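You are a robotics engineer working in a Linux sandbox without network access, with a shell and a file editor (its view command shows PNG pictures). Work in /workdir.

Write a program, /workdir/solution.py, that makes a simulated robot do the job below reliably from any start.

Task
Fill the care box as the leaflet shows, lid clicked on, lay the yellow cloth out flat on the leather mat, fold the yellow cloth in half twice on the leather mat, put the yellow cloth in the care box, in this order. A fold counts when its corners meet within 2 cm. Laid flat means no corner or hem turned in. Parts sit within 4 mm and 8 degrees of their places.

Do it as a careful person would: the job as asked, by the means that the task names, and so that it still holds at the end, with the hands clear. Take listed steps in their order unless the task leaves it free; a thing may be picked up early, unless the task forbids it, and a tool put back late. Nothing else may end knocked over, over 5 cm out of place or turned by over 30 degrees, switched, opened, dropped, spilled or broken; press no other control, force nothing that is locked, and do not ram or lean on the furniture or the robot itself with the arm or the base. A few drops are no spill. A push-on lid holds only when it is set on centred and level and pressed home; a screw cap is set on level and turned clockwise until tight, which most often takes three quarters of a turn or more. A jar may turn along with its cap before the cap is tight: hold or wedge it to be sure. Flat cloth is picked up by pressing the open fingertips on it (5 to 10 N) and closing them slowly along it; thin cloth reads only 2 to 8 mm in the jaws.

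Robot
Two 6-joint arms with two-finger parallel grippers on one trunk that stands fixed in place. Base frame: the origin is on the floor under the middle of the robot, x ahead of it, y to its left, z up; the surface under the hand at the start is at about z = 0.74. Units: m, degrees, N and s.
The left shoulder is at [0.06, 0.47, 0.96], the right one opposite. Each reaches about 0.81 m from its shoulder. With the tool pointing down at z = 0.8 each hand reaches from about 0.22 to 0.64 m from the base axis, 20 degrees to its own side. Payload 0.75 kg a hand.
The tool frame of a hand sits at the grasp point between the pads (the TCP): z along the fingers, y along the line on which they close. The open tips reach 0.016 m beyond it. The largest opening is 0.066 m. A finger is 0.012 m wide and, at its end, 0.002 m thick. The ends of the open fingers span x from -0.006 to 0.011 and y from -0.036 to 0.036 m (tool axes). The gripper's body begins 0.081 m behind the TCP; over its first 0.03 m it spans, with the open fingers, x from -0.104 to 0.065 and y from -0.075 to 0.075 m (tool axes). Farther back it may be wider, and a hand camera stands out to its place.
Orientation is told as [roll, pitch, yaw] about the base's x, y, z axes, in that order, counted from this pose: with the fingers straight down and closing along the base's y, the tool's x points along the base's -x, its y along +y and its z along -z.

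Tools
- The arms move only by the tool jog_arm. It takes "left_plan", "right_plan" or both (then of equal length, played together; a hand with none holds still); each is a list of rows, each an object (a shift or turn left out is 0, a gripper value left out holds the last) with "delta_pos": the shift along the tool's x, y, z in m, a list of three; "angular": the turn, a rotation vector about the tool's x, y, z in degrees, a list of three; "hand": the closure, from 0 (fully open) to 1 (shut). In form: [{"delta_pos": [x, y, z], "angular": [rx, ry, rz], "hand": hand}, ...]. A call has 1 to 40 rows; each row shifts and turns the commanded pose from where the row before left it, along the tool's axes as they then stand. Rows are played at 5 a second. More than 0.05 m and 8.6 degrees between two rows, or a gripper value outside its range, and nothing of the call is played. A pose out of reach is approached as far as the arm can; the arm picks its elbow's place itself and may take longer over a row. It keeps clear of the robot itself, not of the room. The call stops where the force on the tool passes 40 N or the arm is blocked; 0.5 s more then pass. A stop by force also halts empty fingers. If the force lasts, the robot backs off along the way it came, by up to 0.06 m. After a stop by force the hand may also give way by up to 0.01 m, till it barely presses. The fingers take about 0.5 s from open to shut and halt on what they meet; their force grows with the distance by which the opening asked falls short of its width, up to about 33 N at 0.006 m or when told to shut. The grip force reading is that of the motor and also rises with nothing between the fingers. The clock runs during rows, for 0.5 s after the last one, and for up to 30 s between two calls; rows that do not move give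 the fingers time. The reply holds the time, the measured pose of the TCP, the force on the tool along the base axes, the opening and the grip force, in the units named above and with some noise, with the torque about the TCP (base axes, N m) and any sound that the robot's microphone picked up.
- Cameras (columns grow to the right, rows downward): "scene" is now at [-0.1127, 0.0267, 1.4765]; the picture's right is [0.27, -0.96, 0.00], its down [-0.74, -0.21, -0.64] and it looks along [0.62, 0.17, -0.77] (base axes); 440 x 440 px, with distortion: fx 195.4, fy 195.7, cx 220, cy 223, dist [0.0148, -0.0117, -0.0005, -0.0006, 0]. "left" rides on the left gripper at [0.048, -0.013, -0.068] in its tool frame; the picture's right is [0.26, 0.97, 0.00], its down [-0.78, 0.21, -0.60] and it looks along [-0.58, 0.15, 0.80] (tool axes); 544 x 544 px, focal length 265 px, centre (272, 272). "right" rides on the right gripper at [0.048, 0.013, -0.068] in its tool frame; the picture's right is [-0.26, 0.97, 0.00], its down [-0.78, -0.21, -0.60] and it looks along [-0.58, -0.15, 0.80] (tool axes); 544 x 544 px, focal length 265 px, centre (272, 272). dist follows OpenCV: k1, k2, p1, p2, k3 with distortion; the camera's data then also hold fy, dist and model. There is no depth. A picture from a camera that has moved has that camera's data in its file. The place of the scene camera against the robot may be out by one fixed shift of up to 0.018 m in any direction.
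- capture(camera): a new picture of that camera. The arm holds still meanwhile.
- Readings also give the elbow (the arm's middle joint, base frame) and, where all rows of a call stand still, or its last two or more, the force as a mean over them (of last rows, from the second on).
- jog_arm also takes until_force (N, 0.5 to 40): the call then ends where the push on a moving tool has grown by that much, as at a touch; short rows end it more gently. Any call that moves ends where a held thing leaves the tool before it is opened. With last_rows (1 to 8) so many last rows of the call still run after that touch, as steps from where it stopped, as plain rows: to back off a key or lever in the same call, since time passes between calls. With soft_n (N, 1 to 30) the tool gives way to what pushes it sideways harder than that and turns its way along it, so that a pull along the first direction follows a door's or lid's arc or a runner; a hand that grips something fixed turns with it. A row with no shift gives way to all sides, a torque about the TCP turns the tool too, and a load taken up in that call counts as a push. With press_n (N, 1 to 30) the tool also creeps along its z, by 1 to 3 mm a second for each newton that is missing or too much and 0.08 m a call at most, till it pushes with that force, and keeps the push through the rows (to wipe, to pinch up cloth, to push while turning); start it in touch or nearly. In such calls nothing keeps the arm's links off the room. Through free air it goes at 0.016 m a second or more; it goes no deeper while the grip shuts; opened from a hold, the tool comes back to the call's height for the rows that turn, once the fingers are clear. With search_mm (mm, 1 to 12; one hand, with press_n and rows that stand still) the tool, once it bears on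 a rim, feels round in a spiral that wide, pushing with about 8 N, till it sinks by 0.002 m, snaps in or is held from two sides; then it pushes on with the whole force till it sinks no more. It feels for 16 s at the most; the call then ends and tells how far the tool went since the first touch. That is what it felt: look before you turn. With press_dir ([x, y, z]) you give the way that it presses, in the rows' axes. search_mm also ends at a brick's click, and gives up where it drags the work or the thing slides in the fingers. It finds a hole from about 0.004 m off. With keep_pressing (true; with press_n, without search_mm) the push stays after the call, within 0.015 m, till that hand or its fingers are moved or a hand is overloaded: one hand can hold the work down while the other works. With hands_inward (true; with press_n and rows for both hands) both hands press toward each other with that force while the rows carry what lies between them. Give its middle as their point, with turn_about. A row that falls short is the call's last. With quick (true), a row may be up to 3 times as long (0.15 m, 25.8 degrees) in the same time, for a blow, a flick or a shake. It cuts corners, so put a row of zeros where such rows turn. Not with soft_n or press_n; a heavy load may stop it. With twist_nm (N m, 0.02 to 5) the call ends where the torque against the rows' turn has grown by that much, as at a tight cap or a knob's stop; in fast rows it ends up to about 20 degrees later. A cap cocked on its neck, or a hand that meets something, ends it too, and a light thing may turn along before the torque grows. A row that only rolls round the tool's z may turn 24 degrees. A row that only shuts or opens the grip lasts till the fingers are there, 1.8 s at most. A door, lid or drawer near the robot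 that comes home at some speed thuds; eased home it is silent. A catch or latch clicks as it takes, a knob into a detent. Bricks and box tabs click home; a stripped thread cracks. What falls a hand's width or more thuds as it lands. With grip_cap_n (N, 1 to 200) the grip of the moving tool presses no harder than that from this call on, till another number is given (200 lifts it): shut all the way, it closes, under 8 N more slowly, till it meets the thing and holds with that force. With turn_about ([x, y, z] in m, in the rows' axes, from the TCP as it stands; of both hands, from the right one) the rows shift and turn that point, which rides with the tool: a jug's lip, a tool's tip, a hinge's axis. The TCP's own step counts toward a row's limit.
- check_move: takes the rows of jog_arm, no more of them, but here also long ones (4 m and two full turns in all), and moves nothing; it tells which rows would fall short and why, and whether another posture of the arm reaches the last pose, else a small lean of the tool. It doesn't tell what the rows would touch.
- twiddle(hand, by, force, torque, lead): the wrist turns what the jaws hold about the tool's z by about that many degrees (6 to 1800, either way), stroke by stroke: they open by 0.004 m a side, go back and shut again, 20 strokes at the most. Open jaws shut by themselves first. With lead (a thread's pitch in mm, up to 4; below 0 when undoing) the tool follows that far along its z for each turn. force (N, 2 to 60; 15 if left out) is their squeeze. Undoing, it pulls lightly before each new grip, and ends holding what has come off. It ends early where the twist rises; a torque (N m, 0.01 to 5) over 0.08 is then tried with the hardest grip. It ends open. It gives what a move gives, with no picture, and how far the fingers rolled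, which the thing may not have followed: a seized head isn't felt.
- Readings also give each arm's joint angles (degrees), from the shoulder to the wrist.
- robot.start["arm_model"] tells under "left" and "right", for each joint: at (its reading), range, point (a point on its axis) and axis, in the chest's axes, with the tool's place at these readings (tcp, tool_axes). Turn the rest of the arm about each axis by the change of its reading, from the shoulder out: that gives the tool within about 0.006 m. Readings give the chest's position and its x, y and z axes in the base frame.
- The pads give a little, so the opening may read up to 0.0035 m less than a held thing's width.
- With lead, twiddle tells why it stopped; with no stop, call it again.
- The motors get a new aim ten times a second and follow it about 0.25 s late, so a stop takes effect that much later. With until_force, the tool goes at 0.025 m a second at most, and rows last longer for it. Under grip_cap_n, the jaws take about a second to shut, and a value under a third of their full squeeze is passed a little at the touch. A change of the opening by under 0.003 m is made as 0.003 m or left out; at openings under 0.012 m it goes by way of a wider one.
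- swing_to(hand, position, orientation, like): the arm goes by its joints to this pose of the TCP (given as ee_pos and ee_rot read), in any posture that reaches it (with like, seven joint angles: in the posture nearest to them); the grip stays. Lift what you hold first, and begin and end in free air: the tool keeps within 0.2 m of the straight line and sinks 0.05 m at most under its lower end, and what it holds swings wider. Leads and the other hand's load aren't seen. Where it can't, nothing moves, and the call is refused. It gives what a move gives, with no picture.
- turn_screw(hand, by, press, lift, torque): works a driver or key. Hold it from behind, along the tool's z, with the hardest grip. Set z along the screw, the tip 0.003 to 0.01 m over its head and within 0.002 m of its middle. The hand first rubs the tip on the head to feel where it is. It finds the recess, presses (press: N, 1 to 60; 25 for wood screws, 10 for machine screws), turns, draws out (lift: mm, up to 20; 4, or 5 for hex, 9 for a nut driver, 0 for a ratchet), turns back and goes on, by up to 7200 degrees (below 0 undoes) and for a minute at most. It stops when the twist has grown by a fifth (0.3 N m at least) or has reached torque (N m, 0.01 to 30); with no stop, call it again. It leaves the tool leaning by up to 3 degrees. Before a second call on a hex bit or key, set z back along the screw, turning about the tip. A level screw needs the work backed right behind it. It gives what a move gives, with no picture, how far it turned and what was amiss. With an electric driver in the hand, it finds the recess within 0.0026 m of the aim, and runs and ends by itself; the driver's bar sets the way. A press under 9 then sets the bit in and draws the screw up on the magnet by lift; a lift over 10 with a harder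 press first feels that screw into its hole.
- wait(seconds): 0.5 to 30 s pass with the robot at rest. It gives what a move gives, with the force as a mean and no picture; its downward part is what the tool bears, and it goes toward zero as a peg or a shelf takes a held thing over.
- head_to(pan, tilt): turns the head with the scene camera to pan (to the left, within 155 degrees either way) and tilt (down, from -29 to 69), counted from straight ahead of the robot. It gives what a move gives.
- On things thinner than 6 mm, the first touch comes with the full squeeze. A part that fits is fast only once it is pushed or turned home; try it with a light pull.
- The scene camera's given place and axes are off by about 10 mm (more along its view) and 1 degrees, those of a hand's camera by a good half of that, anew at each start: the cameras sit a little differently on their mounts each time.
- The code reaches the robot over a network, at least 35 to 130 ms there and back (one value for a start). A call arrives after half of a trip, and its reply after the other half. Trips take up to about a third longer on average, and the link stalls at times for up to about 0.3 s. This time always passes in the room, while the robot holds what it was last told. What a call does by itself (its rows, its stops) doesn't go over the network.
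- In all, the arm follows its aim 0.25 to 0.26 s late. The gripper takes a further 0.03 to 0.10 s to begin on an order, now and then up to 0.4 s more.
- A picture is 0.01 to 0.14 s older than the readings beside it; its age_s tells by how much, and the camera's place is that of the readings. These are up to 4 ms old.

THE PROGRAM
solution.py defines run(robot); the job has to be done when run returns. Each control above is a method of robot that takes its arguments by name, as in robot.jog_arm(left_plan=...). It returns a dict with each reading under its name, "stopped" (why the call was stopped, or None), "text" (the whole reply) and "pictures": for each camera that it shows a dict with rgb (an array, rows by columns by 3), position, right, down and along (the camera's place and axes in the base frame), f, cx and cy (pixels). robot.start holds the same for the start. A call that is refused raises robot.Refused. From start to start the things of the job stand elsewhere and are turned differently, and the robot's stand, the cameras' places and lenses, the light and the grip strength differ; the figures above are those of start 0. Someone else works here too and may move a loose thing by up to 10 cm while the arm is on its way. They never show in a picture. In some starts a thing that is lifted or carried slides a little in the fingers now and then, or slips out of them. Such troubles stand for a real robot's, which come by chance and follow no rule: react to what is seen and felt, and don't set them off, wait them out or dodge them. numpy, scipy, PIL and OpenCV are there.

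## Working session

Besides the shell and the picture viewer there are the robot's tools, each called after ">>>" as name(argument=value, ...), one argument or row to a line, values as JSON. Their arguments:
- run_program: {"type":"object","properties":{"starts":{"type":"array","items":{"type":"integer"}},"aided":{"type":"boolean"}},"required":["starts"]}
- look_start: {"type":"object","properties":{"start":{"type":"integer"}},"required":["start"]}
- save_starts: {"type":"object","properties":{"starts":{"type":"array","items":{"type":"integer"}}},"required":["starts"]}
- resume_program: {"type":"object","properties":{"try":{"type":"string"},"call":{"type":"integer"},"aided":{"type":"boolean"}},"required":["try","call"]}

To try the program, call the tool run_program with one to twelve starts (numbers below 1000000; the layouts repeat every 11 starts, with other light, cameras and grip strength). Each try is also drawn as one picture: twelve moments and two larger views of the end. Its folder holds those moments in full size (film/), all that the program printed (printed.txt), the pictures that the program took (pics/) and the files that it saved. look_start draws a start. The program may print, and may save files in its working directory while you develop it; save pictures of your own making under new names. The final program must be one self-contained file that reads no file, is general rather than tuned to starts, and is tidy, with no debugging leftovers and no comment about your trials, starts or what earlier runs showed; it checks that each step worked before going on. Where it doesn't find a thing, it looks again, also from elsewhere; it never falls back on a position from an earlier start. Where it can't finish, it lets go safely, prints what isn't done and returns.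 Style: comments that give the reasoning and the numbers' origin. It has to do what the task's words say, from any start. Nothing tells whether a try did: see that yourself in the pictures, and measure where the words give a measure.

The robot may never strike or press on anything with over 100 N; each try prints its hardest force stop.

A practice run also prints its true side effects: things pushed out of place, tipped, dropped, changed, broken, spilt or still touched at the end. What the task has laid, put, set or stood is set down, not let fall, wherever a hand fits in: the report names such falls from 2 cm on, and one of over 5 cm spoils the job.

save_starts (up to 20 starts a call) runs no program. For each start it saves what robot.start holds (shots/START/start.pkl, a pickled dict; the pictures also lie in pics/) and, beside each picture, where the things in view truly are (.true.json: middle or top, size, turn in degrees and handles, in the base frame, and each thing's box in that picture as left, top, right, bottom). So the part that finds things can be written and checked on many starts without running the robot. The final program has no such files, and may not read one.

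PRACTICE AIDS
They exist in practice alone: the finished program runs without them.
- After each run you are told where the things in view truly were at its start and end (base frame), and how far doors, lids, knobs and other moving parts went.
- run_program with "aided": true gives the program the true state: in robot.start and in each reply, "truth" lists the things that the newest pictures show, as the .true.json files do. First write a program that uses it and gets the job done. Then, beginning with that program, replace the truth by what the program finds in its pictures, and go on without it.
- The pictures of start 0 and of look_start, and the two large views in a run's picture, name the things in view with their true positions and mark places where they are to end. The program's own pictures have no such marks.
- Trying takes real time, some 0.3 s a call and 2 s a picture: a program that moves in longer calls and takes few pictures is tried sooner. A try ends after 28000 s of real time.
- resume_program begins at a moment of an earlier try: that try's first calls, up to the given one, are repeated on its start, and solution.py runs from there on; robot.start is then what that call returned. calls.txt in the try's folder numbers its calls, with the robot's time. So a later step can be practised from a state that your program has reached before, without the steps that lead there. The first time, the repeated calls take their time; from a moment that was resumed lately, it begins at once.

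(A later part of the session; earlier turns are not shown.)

>>> resume_program(
  try="137_start9",
  call=153,
  aided=true,
)

```text
start 9: the program ran to its end; ended at 321 s after 48 calls; force stops 0; side effects: none; picture: runs/139_start9/film.png
truly, at the start (base frame, m): care box middle [0.414, 0.419, 0.753], turned 177.0 degrees; polish tin middle [0.59, -0.036, 0.759], turned -91.0 degrees; polish brush middle [0.645, -0.203, 0.757], turned -90.0 degrees; polish tin lid middle [0.522, -0.143, 0.745], turned 49.0 degrees; yellow cloth middle [0.389, -0.132, 0.758], its own corners [[0.358, -0.022, 0.741], [0.364, -0.124, 0.741], [0.49, -0.229, 0.741], [0.319, -0.151, 0.741]], 24% lying open; leather mat top [0.455, 0.195, 0.742], turned -90.0 degrees; care box top [0.416, 0.456, 0.746], turned 177.0 degrees; long candle arm middle [0.31, -0.595, 0.769], turned -90.0 degrees; candlestick foot middle [0.49, -0.595, 0.819], turned -90.0 degrees; care kit leaflet middle [0.771, 0.144, 0.873], turned -89.0 degrees; drip pan middle [0.41, -0.355, 0.745], turned -90.0 degrees; drip pan middle [0.315, -0.355, 0.745], turned -90.0 degrees
truly, at the end (base frame, m): care box middle [0.444, 0.502, 0.751], turned -90.0 degrees; polish tin middle [0.59, -0.036, 0.759], turned -91.0 degrees; polish brush middle [0.645, -0.203, 0.757], turned -90.0 degrees; polish tin lid middle [0.522, -0.143, 0.745], turned 49.0 degrees; yellow cloth middle [0.413, 0.152, 0.747], its own corners [[0.315, 0.226, 0.743], [0.509, 0.233, 0.745], [0.524, 0.242, 0.743], [0.301, 0.217, 0.743]], 45% lying open; leather mat top [0.455, 0.195, 0.742], turned -90.0 degrees; care box top [0.407, 0.502, 0.745], turned -90.0 degrees; drip pan middle [0.315, -0.355,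 0.745], turned -90.0 degrees; drip pan middle [0.41, -0.355, 0.745], turned -90.0 degrees; long candle arm middle [0.31, -0.595, 0.769], turned -90.0 degrees; drip pan middle [0.315, -0.26, 0.745], turned -90.0 degrees; drip pan middle [0.41, -0.26, 0.745], turned -90.0 degrees; drip pan middle [0.5, -0.307, 0.745], turned -90.0 degrees; care kit leaflet middle [0.771, 0.144, 0.873], turned -89.0 degrees; candlestick foot middle [0.49, -0.595, 0.819], turned -90.0 degrees; short candle arm middle [0.585, -0.32, 0.767], turned -90.0 degrees
JOB T=[(54,14,7),(44,22,7),(44,14,16)]
```

>>> resume_program(
  try="137_start9",
  call=153,
  aided=true,
)

```text
start 9: the program ran to its end; ended at 344 s after 51 calls; force stops 0; side effects: none; picture: runs/140_start9/film.png
truly, at the start (base frame, m): care box middle [0.414, 0.419, 0.753], turned 177.0 degrees; polish tin middle [0.59, -0.036, 0.759], turned -91.0 degrees; polish brush middle [0.645, -0.203, 0.757], turned -90.0 degrees; polish tin lid middle [0.522, -0.143, 0.745], turned 49.0 degrees; yellow cloth middle [0.389, -0.132, 0.758], its own corners [[0.358, -0.022, 0.741], [0.364, -0.124, 0.741], [0.49, -0.229, 0.741], [0.319, -0.151, 0.741]], 24% lying open; leather mat top [0.455, 0.195, 0.742], turned -90.0 degrees; care box top [0.416, 0.456, 0.746], turned 177.0 degrees; long candle arm middle [0.31, -0.595, 0.769], turned -90.0 degrees; candlestick foot middle [0.49, -0.595, 0.819], turned -90.0 degrees; care kit leaflet middle [0.771, 0.144, 0.873], turned -89.0 degrees; drip pan middle [0.41, -0.355, 0.745], turned -90.0 degrees; drip pan middle [0.315, -0.355, 0.745], turned -90.0 degrees
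truly, at the end (base frame, m): care box middle [0.444, 0.502, 0.751], turned -90.0 degrees; polish tin middle [0.59, -0.036, 0.759], turned -91.0 degrees; polish brush middle [0.645, -0.203, 0.757], turned -90.0 degrees; polish tin lid middle [0.522, -0.143, 0.745], turned 49.0 degrees; yellow cloth middle [0.414, 0.164, 0.75], its own corners [[0.321, 0.226, 0.743], [0.512, 0.249, 0.743], [0.499, 0.266, 0.743], [0.319, 0.175, 0.747]], 40% lying open; leather mat top [0.455, 0.195, 0.742], turned -90.0 degrees; care box top [0.407, 0.502, 0.745], turned -90.0 degrees; drip pan middle [0.315, -0.355, 0.745], turned -90.0 degrees; drip pan middle [0.41, -0.355, 0.745], turned -90.0 degrees; long candle arm middle [0.31, -0.595, 0.769], turned -90.0 degrees; drip pan middle [0.315, -0.26, 0.745], turned -90.0 degrees; drip pan middle [0.41, -0.26, 0.745], turned -90.0 degrees; care kit leaflet middle [0.771, 0.144, 0.873], turned -89.0 degrees; drip pan middle [0.5, -0.307, 0.745], turned -90.0 degrees; candlestick foot middle [0.49, -0.595, 0.819], turned -90.0 degrees; short candle arm middle [0.585, -0.32, 0.767], turned -90.0 degrees
JOB T=[(54,22,7),(44,14,3),(54,14,16)]
```

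```bash
cd /workdir; cat runs/13[89]_*/notes.txt runs/140_*/notes.txt | cut -c1-150; python3 dev/k5.py 138,139,140 s0,u0,s1,u1,s2,u2 6 230
```

```text
9 STOP 9 in row 6 (left hand): the held thing left the tool
14 T 54 14 7 w 2.2>2.2 [27, -12, 1, 27]
29 T 44 22 7 w 1.8>1.8 [9, -15, -4, 9]
45 T 54 22 7 w 8.6>8.6 [25, -5, -4, 29]
12 T 54 14 7 w 2.7>2.7 [35, -22, -23, 24]
24 STOP 24 in row 6 (left hand): the held thing left the tool
29 T 44 22 7 w 1.7>1.7 [-2, -17, -2, -1]
44 T 44 14 16 w 2.4>2.4 [39, 4, 5, 33]
14 T 54 22 7 w 8.5>2.7 [33, -20, -20, 26]
29 T 44 14 3 w 2.7>2.7 [-4, -32, -35, -3]
47 T 54 14 16 w 9.2>9.2 [31, 7, 10, 26]
```

View /workdir/dev/m.png

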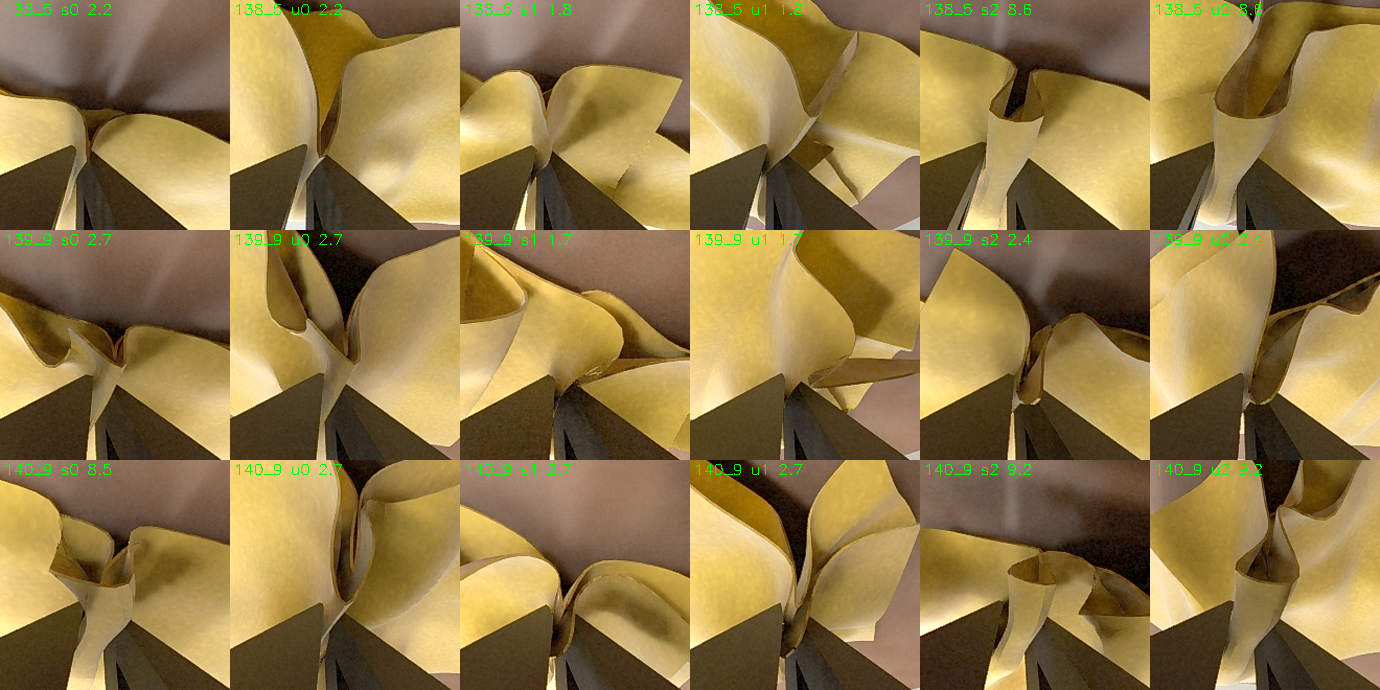

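```bash
cd /workdir; wc -l src/*.py; cat src/i_cloth.py
```

```text
   105 src/a_geometry.py
   299 src/b_motion.py
   257 src/c_vision.py
    85 src/d_things.py
   197 src/d_tparts.py
   107 src/e_survey.py
   151 src/f_eyes.py
   100 src/g_cloth_vision.py
   385 src/h_kit.py
   422 src/i_cloth.py
    26 src/z_run.py
  2134 total
# ----------------------------------------------------------------------------
# Handling the cloth
# ----------------------------------------------------------------------------
PRESS_REACH = 0.575      # a hand that presses needs some bend left in its arm
GATHER = 0.044           # the least opening that raises a pleat: narrower, the cloth stays flat
INSIDE = 0.011           # from a hem to the fingers' middle
SLACK = 0.004
SQUEEZE = 15             # well over the friction of the pressed fingertips


class Cloth:
    """Lays the cloth out, folds it twice and puts it into the box."""

    def __init__(self, body, eyes):
        self.body, self.eyes = body, eyes
        self.z = eyes.mat[2] + 0.001
        # The cloth's place: on the mat's near right part, where both hands reach its sides.
        self.middle = at_height(eyes.mat, self.z) - [0.025, 0.01, 0]

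    # -- single moves ------------------------------------------------------------
    def carried(self, hand, point, yaw):
        """The most upright pose with the fingertips at a point."""
        return at_tips(point, self.body.arms[hand].leaning(np.asarray(point), yaw))

    def touching(self, hand, point, yaw, least=0.0, level=True):
        """The pose with the fingertips' lowest edge on a point."""
        axes = self.body.arms[hand].leaning(point, yaw, level, least, PRESS_REACH)
        pos, axes = at_tips(point, axes)
        return pos + 0.0045 * np.clip(axes[2, 0] / 0.15, -1, 1) * axes[:, 0], axes

    def come_down(self, hand, pose, opening, within=0.001):
        body = self.body
        if body.travel(hand, *raised(pose, 0.03), opening=opening) or body.move(hand, raised(pose, 0.012), step=0.02):
            raise Miss("the hand's way was blocked")
        body.settle(hand, within=within, tries=3)
        if body.move(hand, raised(pose, 0.001), step=0.01):
            raise Miss("the fingers met something hard")

    def holds(self, hand):
        return 0.0007 < self.body.width(hand) < 0.025

    def pinch(self, hand, pose, opening=GATHER, shift=np.zeros(3), squeeze=SQUEEZE):
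        """Presses the open fingertips on the cloth and closes them slowly, while the hand shifts."""
        body = self.body
        self.come_down(hand, pose, opening)
        body.press(hand, 7, [{}] * 5)
        note("   pinch", hand, (1000 * (body.pose(hand)[0] - pose[0])).round(1), round(attitude_parts(pose[1])[1]))
        pos, axes = body.aim[hand]
        rows = body.rows(hand, [(pos + t * shift, axes) for t in np.linspace(0, 1, 8)[1:]])
        for row, width in zip(rows, np.linspace(opening, 0, 8)[1:]):
            row["hand"] = 1 - width / MAX_OPEN
        # A pleat that settles reads as a slip, and ends the call before the fingers are shut.
        if body.press(hand, 7, rows + [{}], grip_cap_n=squeeze) or body.width(hand) > 0.006:
            body.press(hand, 7, [{"hand": 1.0}, {}, {}], grip_cap_n=200)
        note("   width", body.width(hand))
        return self.holds(hand)

    def plough(self, edge, inward, thick, opening=0.05):
        """Grips all layers at an edge; a pinch from above takes only the top one.

        One finger stands still on the cloth and pins its layers.  The other, lower by
        the cloth's thickness, comes along the mat and ploughs the edge up against it.
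        """
        yaw = wrap(bearing(inward) + 90, 180)
        pos, axes = self.touching("left", at_height(edge, self.z + thick / 2) + (opening / 2 - 0.005) * inward, yaw)
        turned = rot(thick / opening * np.cross(inward, UP)) @ axes
        return self.pinch("left", (pos + TIP * (axes - turned)[:, 2], turned), opening, 0.6 * opening * inward, 200)

    def rub(self, hand, force, *way, step=0.006):
        """Presses on where the hand stands, and goes on pressing through some poses."""
        body, poses = self.body, []
        body.press(hand, force + 3, [{}] * 4)   # the joints' friction may pass for a lighter touch
        for pose in way:
            poses += body.line(hand, poses[-1] if poses else body.aim[hand], pose, step, turn=6)
        body.press(hand, force, body.rows(hand, poses))

    def carry(self, *way, step=0.02):
        """Moves the hands that hold the cloth through {hand: pose} way points."""
        body, hands = self.body, list(way[0])
        if len(hands) == 2:
            stopped = body.move_both(*way, step=step)
        else:
            stopped = body.move(hands[0], *(goal[hands[0]] for goal in way), step=step)
        if stopped or not all(self.holds(hand) for hand in hands):
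            raise Miss("the cloth slipped")

    def let_go(self, hands, opening, back, rise=0.05):
        """Opens the fingers slowly, draws them out along their length, and rises upright."""
        body, plans = self.body, {}
        body.set_opening(hands, opening, 3)
        for hand in hands:
            start = pos, axes = body.aim[hand]
            out = pos - back * axes[:, 2], axes
            above = self.carried(hand, out[0] + axes @ PAD + rise * UP, attitude_parts(axes)[0])
            plans[hand] = body.rows(hand, body.line(hand, start, out, 0.01) + body.line(hand, out, above, 0.02))
        body.play(plans)
        body.set_opening(hands, MAX_OPEN, grip_cap_n=200)

    def slide(self, start, end, yaw, turn=0.0):
        """Shifts and turns the folded cloth under the open fingertips: its layers cling to each other."""
        self.come_down("left", at_tips(start + 0.002 * UP, attitude(yaw)), MAX_OPEN, within=0.002)
        self.rub("left", 3, *(at_tips(start + t * (end - start) + 0.003 * UP, attitude(yaw + t * turn)) for t in (0.5, 1)))
        self.body.shift("left", 0.04 * UP, step=0.015)

    # -- looking -----------------------------------------------------------------
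    def rough_look(self, *free_hands):
        self.body.park(*free_hands)
        return Sheet([self.eyes.shoot("scene")], Area((0.22, -0.45), (0.72, 0.68), 0.003), self.z + 0.005)

    def look(self, target, distance, height=0.0):
        """The outline from two sides, so that the fingers hide none of it."""
        self.body.park("right")
        views = [self.eyes.look("left", target - [0.1 * distance, 0, 0], 1.14 * distance, -105, tilt=12),
                 self.eyes.look("left", target, distance, 0, tilt=-4)]
        return Sheet([view for view in views if view], Area.around(target, 0.6 * distance, 0.001), self.z + height)

    def close_look(self, hand, place):
        """The corner at a place, seen from above by the hand that is to pinch it; failing that, any tip there."""
        found = []
        for turn in (0, -45, 45):
            view = self.eyes.look(hand, place, 0.22, self.body.arms[hand].outward(place) + turn)
            found += seen_corners(view, Area.around(place, 0.12, 0.0007), self.z) if view else []
            found = sorted((corner for corner in found if norm(corner.tip - place) < (0.05 if corner.square else 0.03)),
                           key=lambda corner: (not corner.square, norm(corner.tip - place)))
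            if found and found[0].square:
                break
        if not found:
            raise Miss("a corner of the cloth was lost from sight")
        return found[0]

    def corners(self, target):
        """The square corners that lie low, anticlockwise.  A raised fold may look like one, so heights are triangulated."""
        hand, seen, tips = "right" if target[1] < self.middle[1] - 0.16 else "left", [], []
        for turn in (-75, 0, 75):
            view = self.eyes.look(hand, target, 0.32, self.body.arms[hand].outward(target) + turn)
            seen += [(corner, view) for corner in (seen_corners(view, Area.around(target, 0.27, 0.001), self.z) if view else [])]
        for first, _ in seen:
            same = [(corner, view) for corner, view in seen if norm(corner.tip - first.tip) < 0.02]
            if len({id(view) for corner, view in same if corner.square}) > 1:
                tip = meeting_point([(view.pos, corner.tip) for corner, view in same])
                if tip[2] < self.z + 0.009 and all(norm(tip - other) > 0.03 for other in tips):
                    tips.append(at_height(tip, self.z))
        note("   tips", [(1000 * tip[:2]).round().tolist() for tip in tips])
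        return sorted(tips, key=lambda tip: bearing(tip - target))

    # -- laying out --------------------------------------------------------------
    def take(self, hand, place):
        """Pinches a corner by the hem that is to be the cloth's side.  Returns the hand's yaw against that hem."""
        body, arm = self.body, self.body.arms[hand]
        for deeper in (0.0, 0.004, 0.008):
            corner = self.close_look(hand, place)
            hems, place = corner.hems[::-1] if hand == "left" else corner.hems, corner.tip
            note("   take", hand, (1000 * corner.tip[:2]).round().tolist(), corner.square, [round(bearing(h)) for h in hems])
            for along, across in (hems, hems[::-1]):            # by the other hem only if the arm has to
                point = place + (GATHER / 2 + 0.007 + deeper) * along + (INSIDE + 0.003 + deeper) * across
                yaw = bearing(along) + 90 * arm.sign            # this way round, the camera ends on the outside
                pose = self.touching(hand, point, yaw + 180 * (abs(wrap(yaw - arm.outward(point))) > 140))
                yaw, tilt, _ = attitude_parts(pose[1])
                if tilt < 45 and arm.reaches(*pose):
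                    if self.pinch(hand, pose):
                        return wrap(yaw - bearing(hems[0]))
                    body.shift(hand, 0.03 * UP, step=0.015)
                    body.set_opening([hand], MAX_OPEN, grip_cap_n=200)
                    break
        raise Miss("a corner of the cloth was not gripped")

    def bring(self, hand, *way):
        """Carries the cloth through (point, yaw) way points."""
        self.carry(*({hand: self.carried(hand, point, yaw)} for point, yaw in way))

    def extreme(self, way, free_hand):
        """The point of the cloth that lies farthest in some direction."""
        outline = self.rough_look(free_hand).outline
        return outline[(outline @ heading(way)).argmax()]

    def take_pair(self, left, right):
        """Takes two neighbouring corners as they lie."""
        body = self.body
        body.park("right")
        yaws = {"left": self.take("left", left)}
        apart = at_height(left - right, 0)
        if norm(apart) < 0.25:                  # the slack of the hem lets it go out of the other hand's way
            tips, axes = body.fingertips("left"), body.aim["left"][1]
            self.carry({"left": at_tips(tips + 0.03 * UP, axes)},
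                       {"left": at_tips(tips + 0.05 * UP + [0, 0.25 - norm(apart), 0], axes)})
        return {"right": self.take("right", right), **yaws}

    def find_pair(self, tip):
        """Gets hold of two neighbouring corners, however the cloth lies.

        Hung from any point, its lowest point is a corner; hung from a corner, it is the opposite
        one.  Hung between these two, the cloth is a triangle whose apex is a neighbour of both.
        """
        body, line = self.body, self.middle + [-0.05, 0.15, 0]
        if norm((tip - body.arms["left"].shoulder)[:2]) > 0.7:
            body.park("left")
            self.take("right", tip)
            self.bring("right", (body.fingertips("right") + 0.04 * UP, attitude_parts(body.aim["right"][1])[0]),
                       (line + [-0.04, -0.32, 0.03], 0))
            self.let_go(["right"], 0.03, 0.0)
            tip = self.extreme(90, "right")
        body.park("right")
        for _ in range(3):
            self.take("left", tip)
            # It comes down on an arc about its lower end, and so stays as taut as it hung.
            arc = [line + [0, 0.42 * np.sin(t) - 0.41, 0.35 * np.cos(t) + 0.03] for t in np.linspace(0, np.pi / 2, 7)]
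            self.bring("left", (body.fingertips("left") + 0.2 * UP, attitude_parts(body.aim["left"][1])[0]),
                       *((point, -45) for point in [line + [0, -0.32, 0.44], *arc, line + 0.03 * UP]))
            tip = self.extreme(-90, "right")
            note("   line", round(norm(tip - line), 3))
            if norm(tip - line) > 0.31:         # the diagonal is 0.42, of which the pinch takes 0.05
                break
            self.let_go(["left"], 0.03, 0.0)
        else:
            raise Miss("no corner of the cloth was found")
        yaws = {"right": self.take("right", tip)}
        held = {hand: body.fingertips(hand) for hand in HANDS}
        turned = {"left": -45, "right": yaws["right"] + 45}
        self.carry(*({hand: self.carried(hand, [x, held[hand][1] - aside, self.z + height], turned[hand]) for hand in HANDS}
                     for x, aside, height in ((0.36, 0, 0.08), (0.3, 0.07, 0.26), (0.28, 0.07, 0.21), (0.42, 0.07, 0.14),
                                              (0.5, 0.07, 0.06), (0.52, 0.07, 0.025))))
        self.let_go(["left"], 0.03, 0.0)
        return {"left": self.take("left", self.extreme(180, "left")), **yaws}

    def spread(self, yaws):
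        """Lifts the cloth by two neighbouring corners and lays it on the mat, towards the robot."""
        body = self.body
        note("   yaws", yaws)
        apart = CLOTH_SIDE - 2 * (INSIDE + 0.002) - SLACK
        edge = self.middle - [CLOTH_SIDE / 2, 0, 0]

        def both(ahead, height, aside=0.0, narrower=0.0):
            return {hand: self.carried(hand, edge + [ahead, aside + side * (apart - narrower) / 2, height], yaws[hand])
                    for hand, side in zip(HANDS, (1, -1))}

        aside = min(np.mean([body.fingertips(hand)[1] for hand in HANDS]) - edge[1], 0)
        self.carry({hand: raised(body.aim[hand], 0.05) for hand in HANDS},
                   both(0.065, 0.26, 0.8 * aside, 0.03), both(0.105, 0.36, 0.45 * aside, 0.01), both(0.245, 0.31), step=0.025)
        self.carry(both(0.29, 0.275), both(0.17, 0.19), both(0.05, 0.1), both(-0.018, 0.055), both(-0.04, 0.02))
        body.set_opening(HANDS, 0.03, 2)
        body.move_both(both(-0.046, 0.03), both(-0.04, 0.08), step=0.015)
        body.set_opening(HANDS, MAX_OPEN, grip_cap_n=200)

    def draw_back(self):
        """Draws the cloth to its place by the middle of its far hem."""
        for inside, opening in ((0.012, 0.0), (0.028, MAX_OPEN), (0.028, MAX_OPEN)):
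            sheet = self.look(self.middle - [0.02, 0, 0], 0.42)
            start = sheet.edge((sheet.corners[1] + sheet.corners[2]) / 2, sheet.ahead) - inside * sheet.ahead
            end = self.middle + [CLOTH_SIDE / 2 - inside, 0, 0]
            if norm(start - end) < 0.022 or sheet.share < 0.65:
                break
            self.come_down("left", self.touching("left", start, 0, level=opening > 0), opening, within=0.002)
            self.rub("left", 4, raised(self.touching("left", end, 0, level=opening > 0), 0.001))
            self.body.shift("left", 0.03 * UP, step=0.015)
        return sheet

    def stretch(self, sheet, pull=0.016):
        """Pulls the cloth taut from its near left to its far right corner."""
        body, ends = self.body, {}
        now, wanted = unit(sheet.corners[3] - sheet.corners[1]), heading(135)
        for hand, corner, side, inside in (("left", 3, 1, 0.045), ("right", 1, -1, 0.095)):
            start = sheet.corners[corner] - side * inside * now
            end = self.middle + side * (CLOTH_SIDE / np.sqrt(2) - inside + pull) * wanted
            self.come_down(hand, self.touching(hand, start, body.arms[hand].outward(start)), 0.03, within=0.002)
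            ends[hand] = end - start
        for hand in HANDS:
            body.press(hand, 7, [{}] * 4)
        body.move_both({hand: (body.aim[hand][0] + ends[hand], body.aim[hand][1]) for hand in HANDS}, step=0.004)
        body.move_both({hand: raised(body.aim[hand], 0.04) for hand in HANDS}, step=0.015)
        body.set_opening(HANDS, MAX_OPEN)
        return self.look(self.middle, 0.42)

    def is_flat(self, sheet):
        return sheet.is_rectangle(CLOTH_SIDE, CLOTH_SIDE, 0.024) and sheet.angles.max() < 124 and sheet.share > 0.93

    def lay_out(self, heaped, rounds=10):
        """Works on the cloth, from whatever state, till it lies flat at its place."""
        direct, tried = 0, []
        for _ in range(rounds):
            try:
                sheet = self.rough_look()
                tips = self.corners(sheet.centre)
                note("rough", sheet.centre, round(sheet.share, 2))
                # A folded cloth's outline has corners that are none of its own; a heap's or a spread one's has not.
                pairs = [(left, right) for left, right in zip(tips, tips[1:] + tips[:1])
                         if (0.15 if heaped else 0.26) < norm(right - left) < 0.32 and -120 < bearing(right - left) < -10]
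                if pairs and direct < 2 and (heaped or sheet.share > 0.85):
                    direct += 1
                    yaws = self.take_pair(*min(pairs, key=lambda pair: pair[0][0] + pair[1][0]))
                else:
                    fresh = [tip for tip in tips + list(sheet.corners) if all(norm(tip - other) > 0.02 for other in tried)]
                    tried.append(max(fresh[:len(tips)] or fresh or sheet.corners, key=lambda tip: tip[0] + tip[1]))
                    direct = 0
                    yaws = self.find_pair(tried[-1])
                heaped, tried = False, []
                self.spread(yaws)
                sheet = self.draw_back()
                tell("flat", sheet)
                if self.is_flat(sheet):
                    return sheet
            except Miss as miss:
                self.recover(miss)
        raise Trouble("the cloth does not lie flat")

    def recover(self, miss):
        """Lowers what the hands still hold of the cloth, and lets go."""
        print(f"{miss}; trying again")
        body, plans = self.body, {}
        for hand in HANDS:
            if self.holds(hand):
                low = self.carried(hand, at_height(body.fingertips(hand), self.z + 0.03), attitude_parts(body.aim[hand][1])[0])
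                plans[hand] = body.rows(hand, body.line(hand, body.aim[hand], low, 0.02))
        if plans:
            body.play(plans)
        body.back_off(*HANDS)

    # -- folding -----------------------------------------------------------------
    def side_grips(self, sheet):
        """The middles of the left and right sides, and the way from the right one to the left one."""
        corners = sheet.corners
        middles = {"right": (corners[0] + corners[1]) / 2, "left": (corners[2] + corners[3]) / 2}
        left = unit(middles["left"] - middles["right"])
        return sheet.edge(middles["left"], left), sheet.edge(middles["right"], -left), left

    def lift_ridge(self):
        """Returns the poses in which the two hands carry the cloth's middle line, by shift and lean."""
        body = self.body
        held = {hand: (body.fingertips(hand), body.pose(hand)[1]) for hand in HANDS}
        near = np.cross(UP, unit(at_height(held["left"][0] - held["right"][0], 0)))

        def both(nearer, height, lean):
            turn = rot(np.radians(lean) * np.cross(UP, near))
            return {hand: (tips + nearer * near + height * UP - TIP * turn @ axes[:, 2], turn @ axes)
                    for hand, (tips, axes) in held.items()}
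        return both

    def drape(self, both, back=0.09, end=0.09, lean=10, low=0.002):
        """Lifts the cloth by its middle line, and lays the two hanging halves down together.

        The hands come down on a shallow slope towards the robot, so the halves trail
        behind them and are drawn equally taut.
        """
        body = self.body
        self.carry(both(0, 0.165, 5), step=0.015)
        probe("up")
        self.carry(both(-back, 0.16, lean), both(-back, 0.15, lean), both(end - 0.015, low + 0.003, lean), both(end, low, lean), step=0.012)
        note("   q", [np.round(body.state[h + "_joint angles"][4:]).astype(int).tolist() for h in HANDS], [round(1000 * body.fingertips(h)[2]) for h in HANDS])
        body.set_opening(HANDS, 0.02, 3)
        body.move_both({hand: (pos - 0.03 * axes[:, 2], axes) for hand, (pos, axes) in body.aim.items()},
                       {hand: (pos + [0, -0.07 * body.arms[hand].sign, 0.07], axes) for hand, (pos, axes) in body.aim.items()}, step=0.012)
        body.set_opening(HANDS, MAX_OPEN, grip_cap_n=200)

    def fold_once(self, sheet, twist=0.0, **how):
        left_side, right_side, left = self.side_grips(sheet)
        ahead = np.cross(left, UP)
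        if not (self.pinch("left", self.touching("left", left_side - INSIDE * left, bearing(-left)))
                and self.pinch("right", self.touching("right", right_side + 0.007 * left + twist * ahead, bearing(left), 24))):
            raise Miss("the cloth's sides were not gripped")
        self.drape(self.lift_ridge(), **how)
        sheet = self.look(self.middle, 0.34, 0.001)
        tell("once", sheet)
        probe("once")
        if not sheet.is_rectangle(0.48 * CLOTH_SIDE, CLOTH_SIDE, 0.022):
            raise Miss("the first fold is uneven")
        return sheet

    def fold_twice(self, sheet):
        place = at_height(self.middle - [0, 0.06, 0], sheet.centre[2])
        self.slide(sheet.centre, place, sheet.yaw - 45, 102 - sheet.yaw)
        sheet = self.look(place, 0.36, 0.001)
        tell("spun", sheet)
        probe("spun")
        hems, crease, left = self.side_grips(sheet)
        if not self.pinch("left", self.touching("left", hems - 0.009 * left, bearing(-left), 22)):
            raise Miss("the cloth's hems were not gripped")
        snap("shut")
        if not self.pinch("right", self.touching("right", crease + 0.012 * left, bearing(left), 35)):
            raise Miss("the cloth's crease was not gripped")
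        both = self.lift_ridge()
        self.carry(both(0, 0.04, 1), step=0.012)
        snap("4cm")
        self.drape(both)
        sheet = self.look(place - [0.02, 0, 0], 0.28, 0.004)
        tell("twice", sheet)
        probe("end")
        if not sheet.is_rectangle(0.49 * CLOTH_SIDE, 0.49 * CLOTH_SIDE, 0.018):
            raise Miss("the second fold is uneven")
        return sheet

    def fold(self):
        for attempt in range(6):
            try:
                return self.fold_twice(self.fold_once(self.lay_out(heaped=attempt == 0)))
            except Miss as miss:
                self.recover(miss)
        raise Trouble("the cloth is not folded")

    # -- into the box ------------------------------------------------------------
    def stow(self, sheet):
        """Drags the cloth into the tray by its first fold: held at any other edge, its layers shift."""
        tray = placed(self.eyes.find_box(), [*TRAY, BOX_FLOOR - BOX_HEIGHT])
        place = np.array([tray[0], self.middle[1] + 0.03, sheet.centre[2]])
        self.slide(sheet.centre, place, sheet.yaw, -95 - sheet.yaw)
        sheet = self.look(place, 0.28, 0.004)
        tell("turned", sheet)
        edge = sheet.edge(sheet.centre, sheet.left)
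        if not self.plough(edge, -sheet.left, 0.006, 0.035):
            raise Miss("the folded cloth was not gripped")
        probe("shut")
        way = [[tray[0], edge[1] + 0.02, self.z + 0.042], tray + [0, -0.09, 0.04], tray + [0, -0.02, 0.035], tray + [0, 0.045, 0.017]]
        for point in way:
            self.carry({"left": at_tips(point, attitude(0))}, step=0.015)
            probe("in")
        self.let_go(["left"], 0.03, 0.0)
        for _ in range(3):
            sheet = self.look(tray, 0.28, tray[2] - self.z + 0.005)
            tell("stowed", sheet)
            gap = at_height(tray - sheet.centre, 0)
            if norm(gap) < 0.012:
                break
            start = sheet.centre + 0.03 * unit(gap)
            self.slide(start, start + gap, -90)
```

```bash
cd /workdir; cat src/g_cloth_vision.py; cat src/z_run.py
```

```text
# ----------------------------------------------------------------------------
# Seeing the cloth
# ----------------------------------------------------------------------------
CLOTH_SIDE = 0.298
CORNER_WAYS = np.array([[-1, -1, 0], [1, -1, 0], [1, 1, 0], [-1, 1, 0]])     # near right, far right, far left, near left


class Corner:
    """A tip of the cloth's outline, the directions of its two hems, anticlockwise, and whether it is sharp and square."""

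    def __init__(self, tip, hems, z, square):
        self.tip, self.hems, self.square = at_height(tip, z), [at_height(hem, 0) for hem in hems], square


def outlines(mask, area):
    """The outlines of a mask's patches, anticlockwise, a point to the millimetre."""
    found = []
    for contour in cv2.findContours(np.uint8(mask > 0.5), cv2.RETR_EXTERNAL, cv2.CHAIN_APPROX_NONE)[0]:
        if cv2.contourArea(contour) * area.cell ** 2 > 0.03 ** 2:
            cols, rows = contour[::-1, 0].T
            points = ndimage.gaussian_filter1d(area.place(rows, cols), 1.0, axis=0, mode="wrap")
            run = np.r_[0, np.cumsum(np.linalg.norm(np.diff(points, axis=0), axis=1))]
            along = np.arange(0, run[-1], 0.001)
            points = np.stack([np.interp(along, run, points[:, i]) for i in (0, 1)], 1)
            found.append(points if cv2.contourArea(np.float32(points), oriented=True) > 0 else points[::-1])
    return found


def cross(a, b):
    return a[..., 0] * b[..., 1] - a[..., 1] * b[..., 0]


def inner_angles(points, arm):
    """The angle at each point of an outline, between the points `arm` millimetres before and after it."""
    ahead, behind = np.roll(points, -arm, 0) - points, np.roll(points, arm, 0) - points
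    return np.degrees(np.arctan2(cross(ahead, behind), (ahead * behind).sum(1))) % 360


def seen_corners(view, area, z):
    """The tips of the cloth's outline."""
    corners = []
    hidden = view.flatten(view.mask("dark") * (1 - view.mask("cloth")) - 1, area, z) > -0.5
    hidden = cv2.dilate(cv2.morphologyEx(np.uint8(hidden), cv2.MORPH_OPEN, np.ones((7, 7))), np.ones((7, 7)))
    for points in outlines(view.flatten(view.mask("cloth"), area, z), area):
        seen = area.look_up(hidden, points) == 0
        angle = inner_angles(points, 14)
        for i in np.flatnonzero((angle == ndimage.minimum_filter1d(angle, 21, mode="wrap")) & (angle < 155)):
            if not seen[np.arange(i - 16, i + 17) % len(points)].all():
                continue
            lines, lengths = [], []
            for way in (1, -1):
                side = points[(i + way * np.arange(3, 40)) % len(points)]
                middle = side[:20].mean(0)
                along = np.linalg.svd(side[:20] - middle)[2][0]
                along *= np.sign(along @ (middle - points[i]))
                astray = abs(cross(along, side - middle)) > 0.001 + 0.00012 * np.arange(len(side))
                lengths.append(0.003 + 0.001 * np.argmax(np.r_[astray, True]))
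                lines.append((middle, along))
            (p, a), (q, b) = lines
            between = np.degrees(np.arctan2(cross(a, b), a @ b))
            tip = p + a * cross(q - p, b) / (cross(a, b) or 1.0)
            if min(lengths) > 0.018 and 55 < between < 120 and norm(tip - points[i]) < 0.004:
                corners.append(Corner(tip, [a, b], z, True))
            else:
                corners.append(Corner(points[i], [heading(bearing(a + b) + turn) for turn in (-40, 40)], z, False))
    return corners


class Sheet:
    """The cloth's outline from above, taken as a quadrilateral."""

    def __init__(self, views, area, z):
        weights = [cv2.erode(view.shows(area, z), np.ones((9, 9))) for view in views]
        mask = sum(w * view.flatten(view.mask("cloth"), area, z) for w, view in zip(weights, views))
        patches = outlines(cv2.GaussianBlur(mask / (sum(weights) + 1e-6), (0, 0), 1.0), area)
        if not patches:
            raise Miss("the cloth is not to be seen")
        flat = np.float32(max(patches, key=len))
        self.outline = np.c_[flat, np.full(len(flat), z)]
        moments = cv2.moments(flat * 1000)
        self.share = moments["m00"] / (1000 * CLOTH_SIDE) ** 2          # of the whole cloth's area
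        self.centre = np.array([moments["m10"] / moments["m00"] / 1000, moments["m01"] / moments["m00"] / 1000, z])
        self.yaw = wrap(cv2.minAreaRect(flat * 1000)[2], 90)
        self.ahead, self.left = heading(self.yaw), heading(self.yaw + 90)
        farthest = (self.outline @ about_z(self.yaw) @ CORNER_WAYS.T).argmax(0)
        self.corners, self.angles = self.outline[farthest], inner_angles(flat, 25)[farthest]
        self.sides = np.linalg.norm(np.roll(self.corners, -1, 0) - self.corners, axis=1)
        self.diagonals = np.linalg.norm(self.corners[:2] - self.corners[2:], axis=1)

    def is_rectangle(self, depth, width, within):
        return (abs(self.sides - [depth, width, depth, width]).max() < within
                and abs(self.diagonals - np.hypot(depth, width)).max() < 1.2 * within)

    def edge(self, point, outward):
        """Where the line through a point leaves the outline, in the direction `outward`."""
        near = self.outline[abs(cross(outward, self.outline - point)) < 0.006]
        beyond = (near - point) @ outward
        if not len(near):
            raise Miss("the cloth is out of shape")
        return at_height(point, self.centre[2]) + outward * np.median(beyond[beyond > beyond.max() - 0.01])
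# ----------------------------------------------------------------------------
# The job
# ----------------------------------------------------------------------------
def run(robot):
    body = Body(robot)
    eyes = Eyes(body)
    steps_left = ["tin", "lid", "brush", "folding the cloth", "the cloth into the box"]
    cloth = None
    try:
        eyes.survey()
        kit = Kit(body, eyes)
        for part in (TIN, LID, BRUSH):
            kit.fill(part)
            steps_left.pop(0)
        cloth = Cloth(body, eyes)
        sheet = cloth.fold()
        steps_left.pop(0)
        cloth.stow(sheet)
        print("The job is done.")
    except (Trouble, Miss, robot.Refused) as trouble:
        print(f"Stopped: {trouble}.  Not done: {', '.join(steps_left)}.")
        if cloth:
            cloth.recover(trouble)
        else:
            body.back_off(*HANDS)
    body.park()
```

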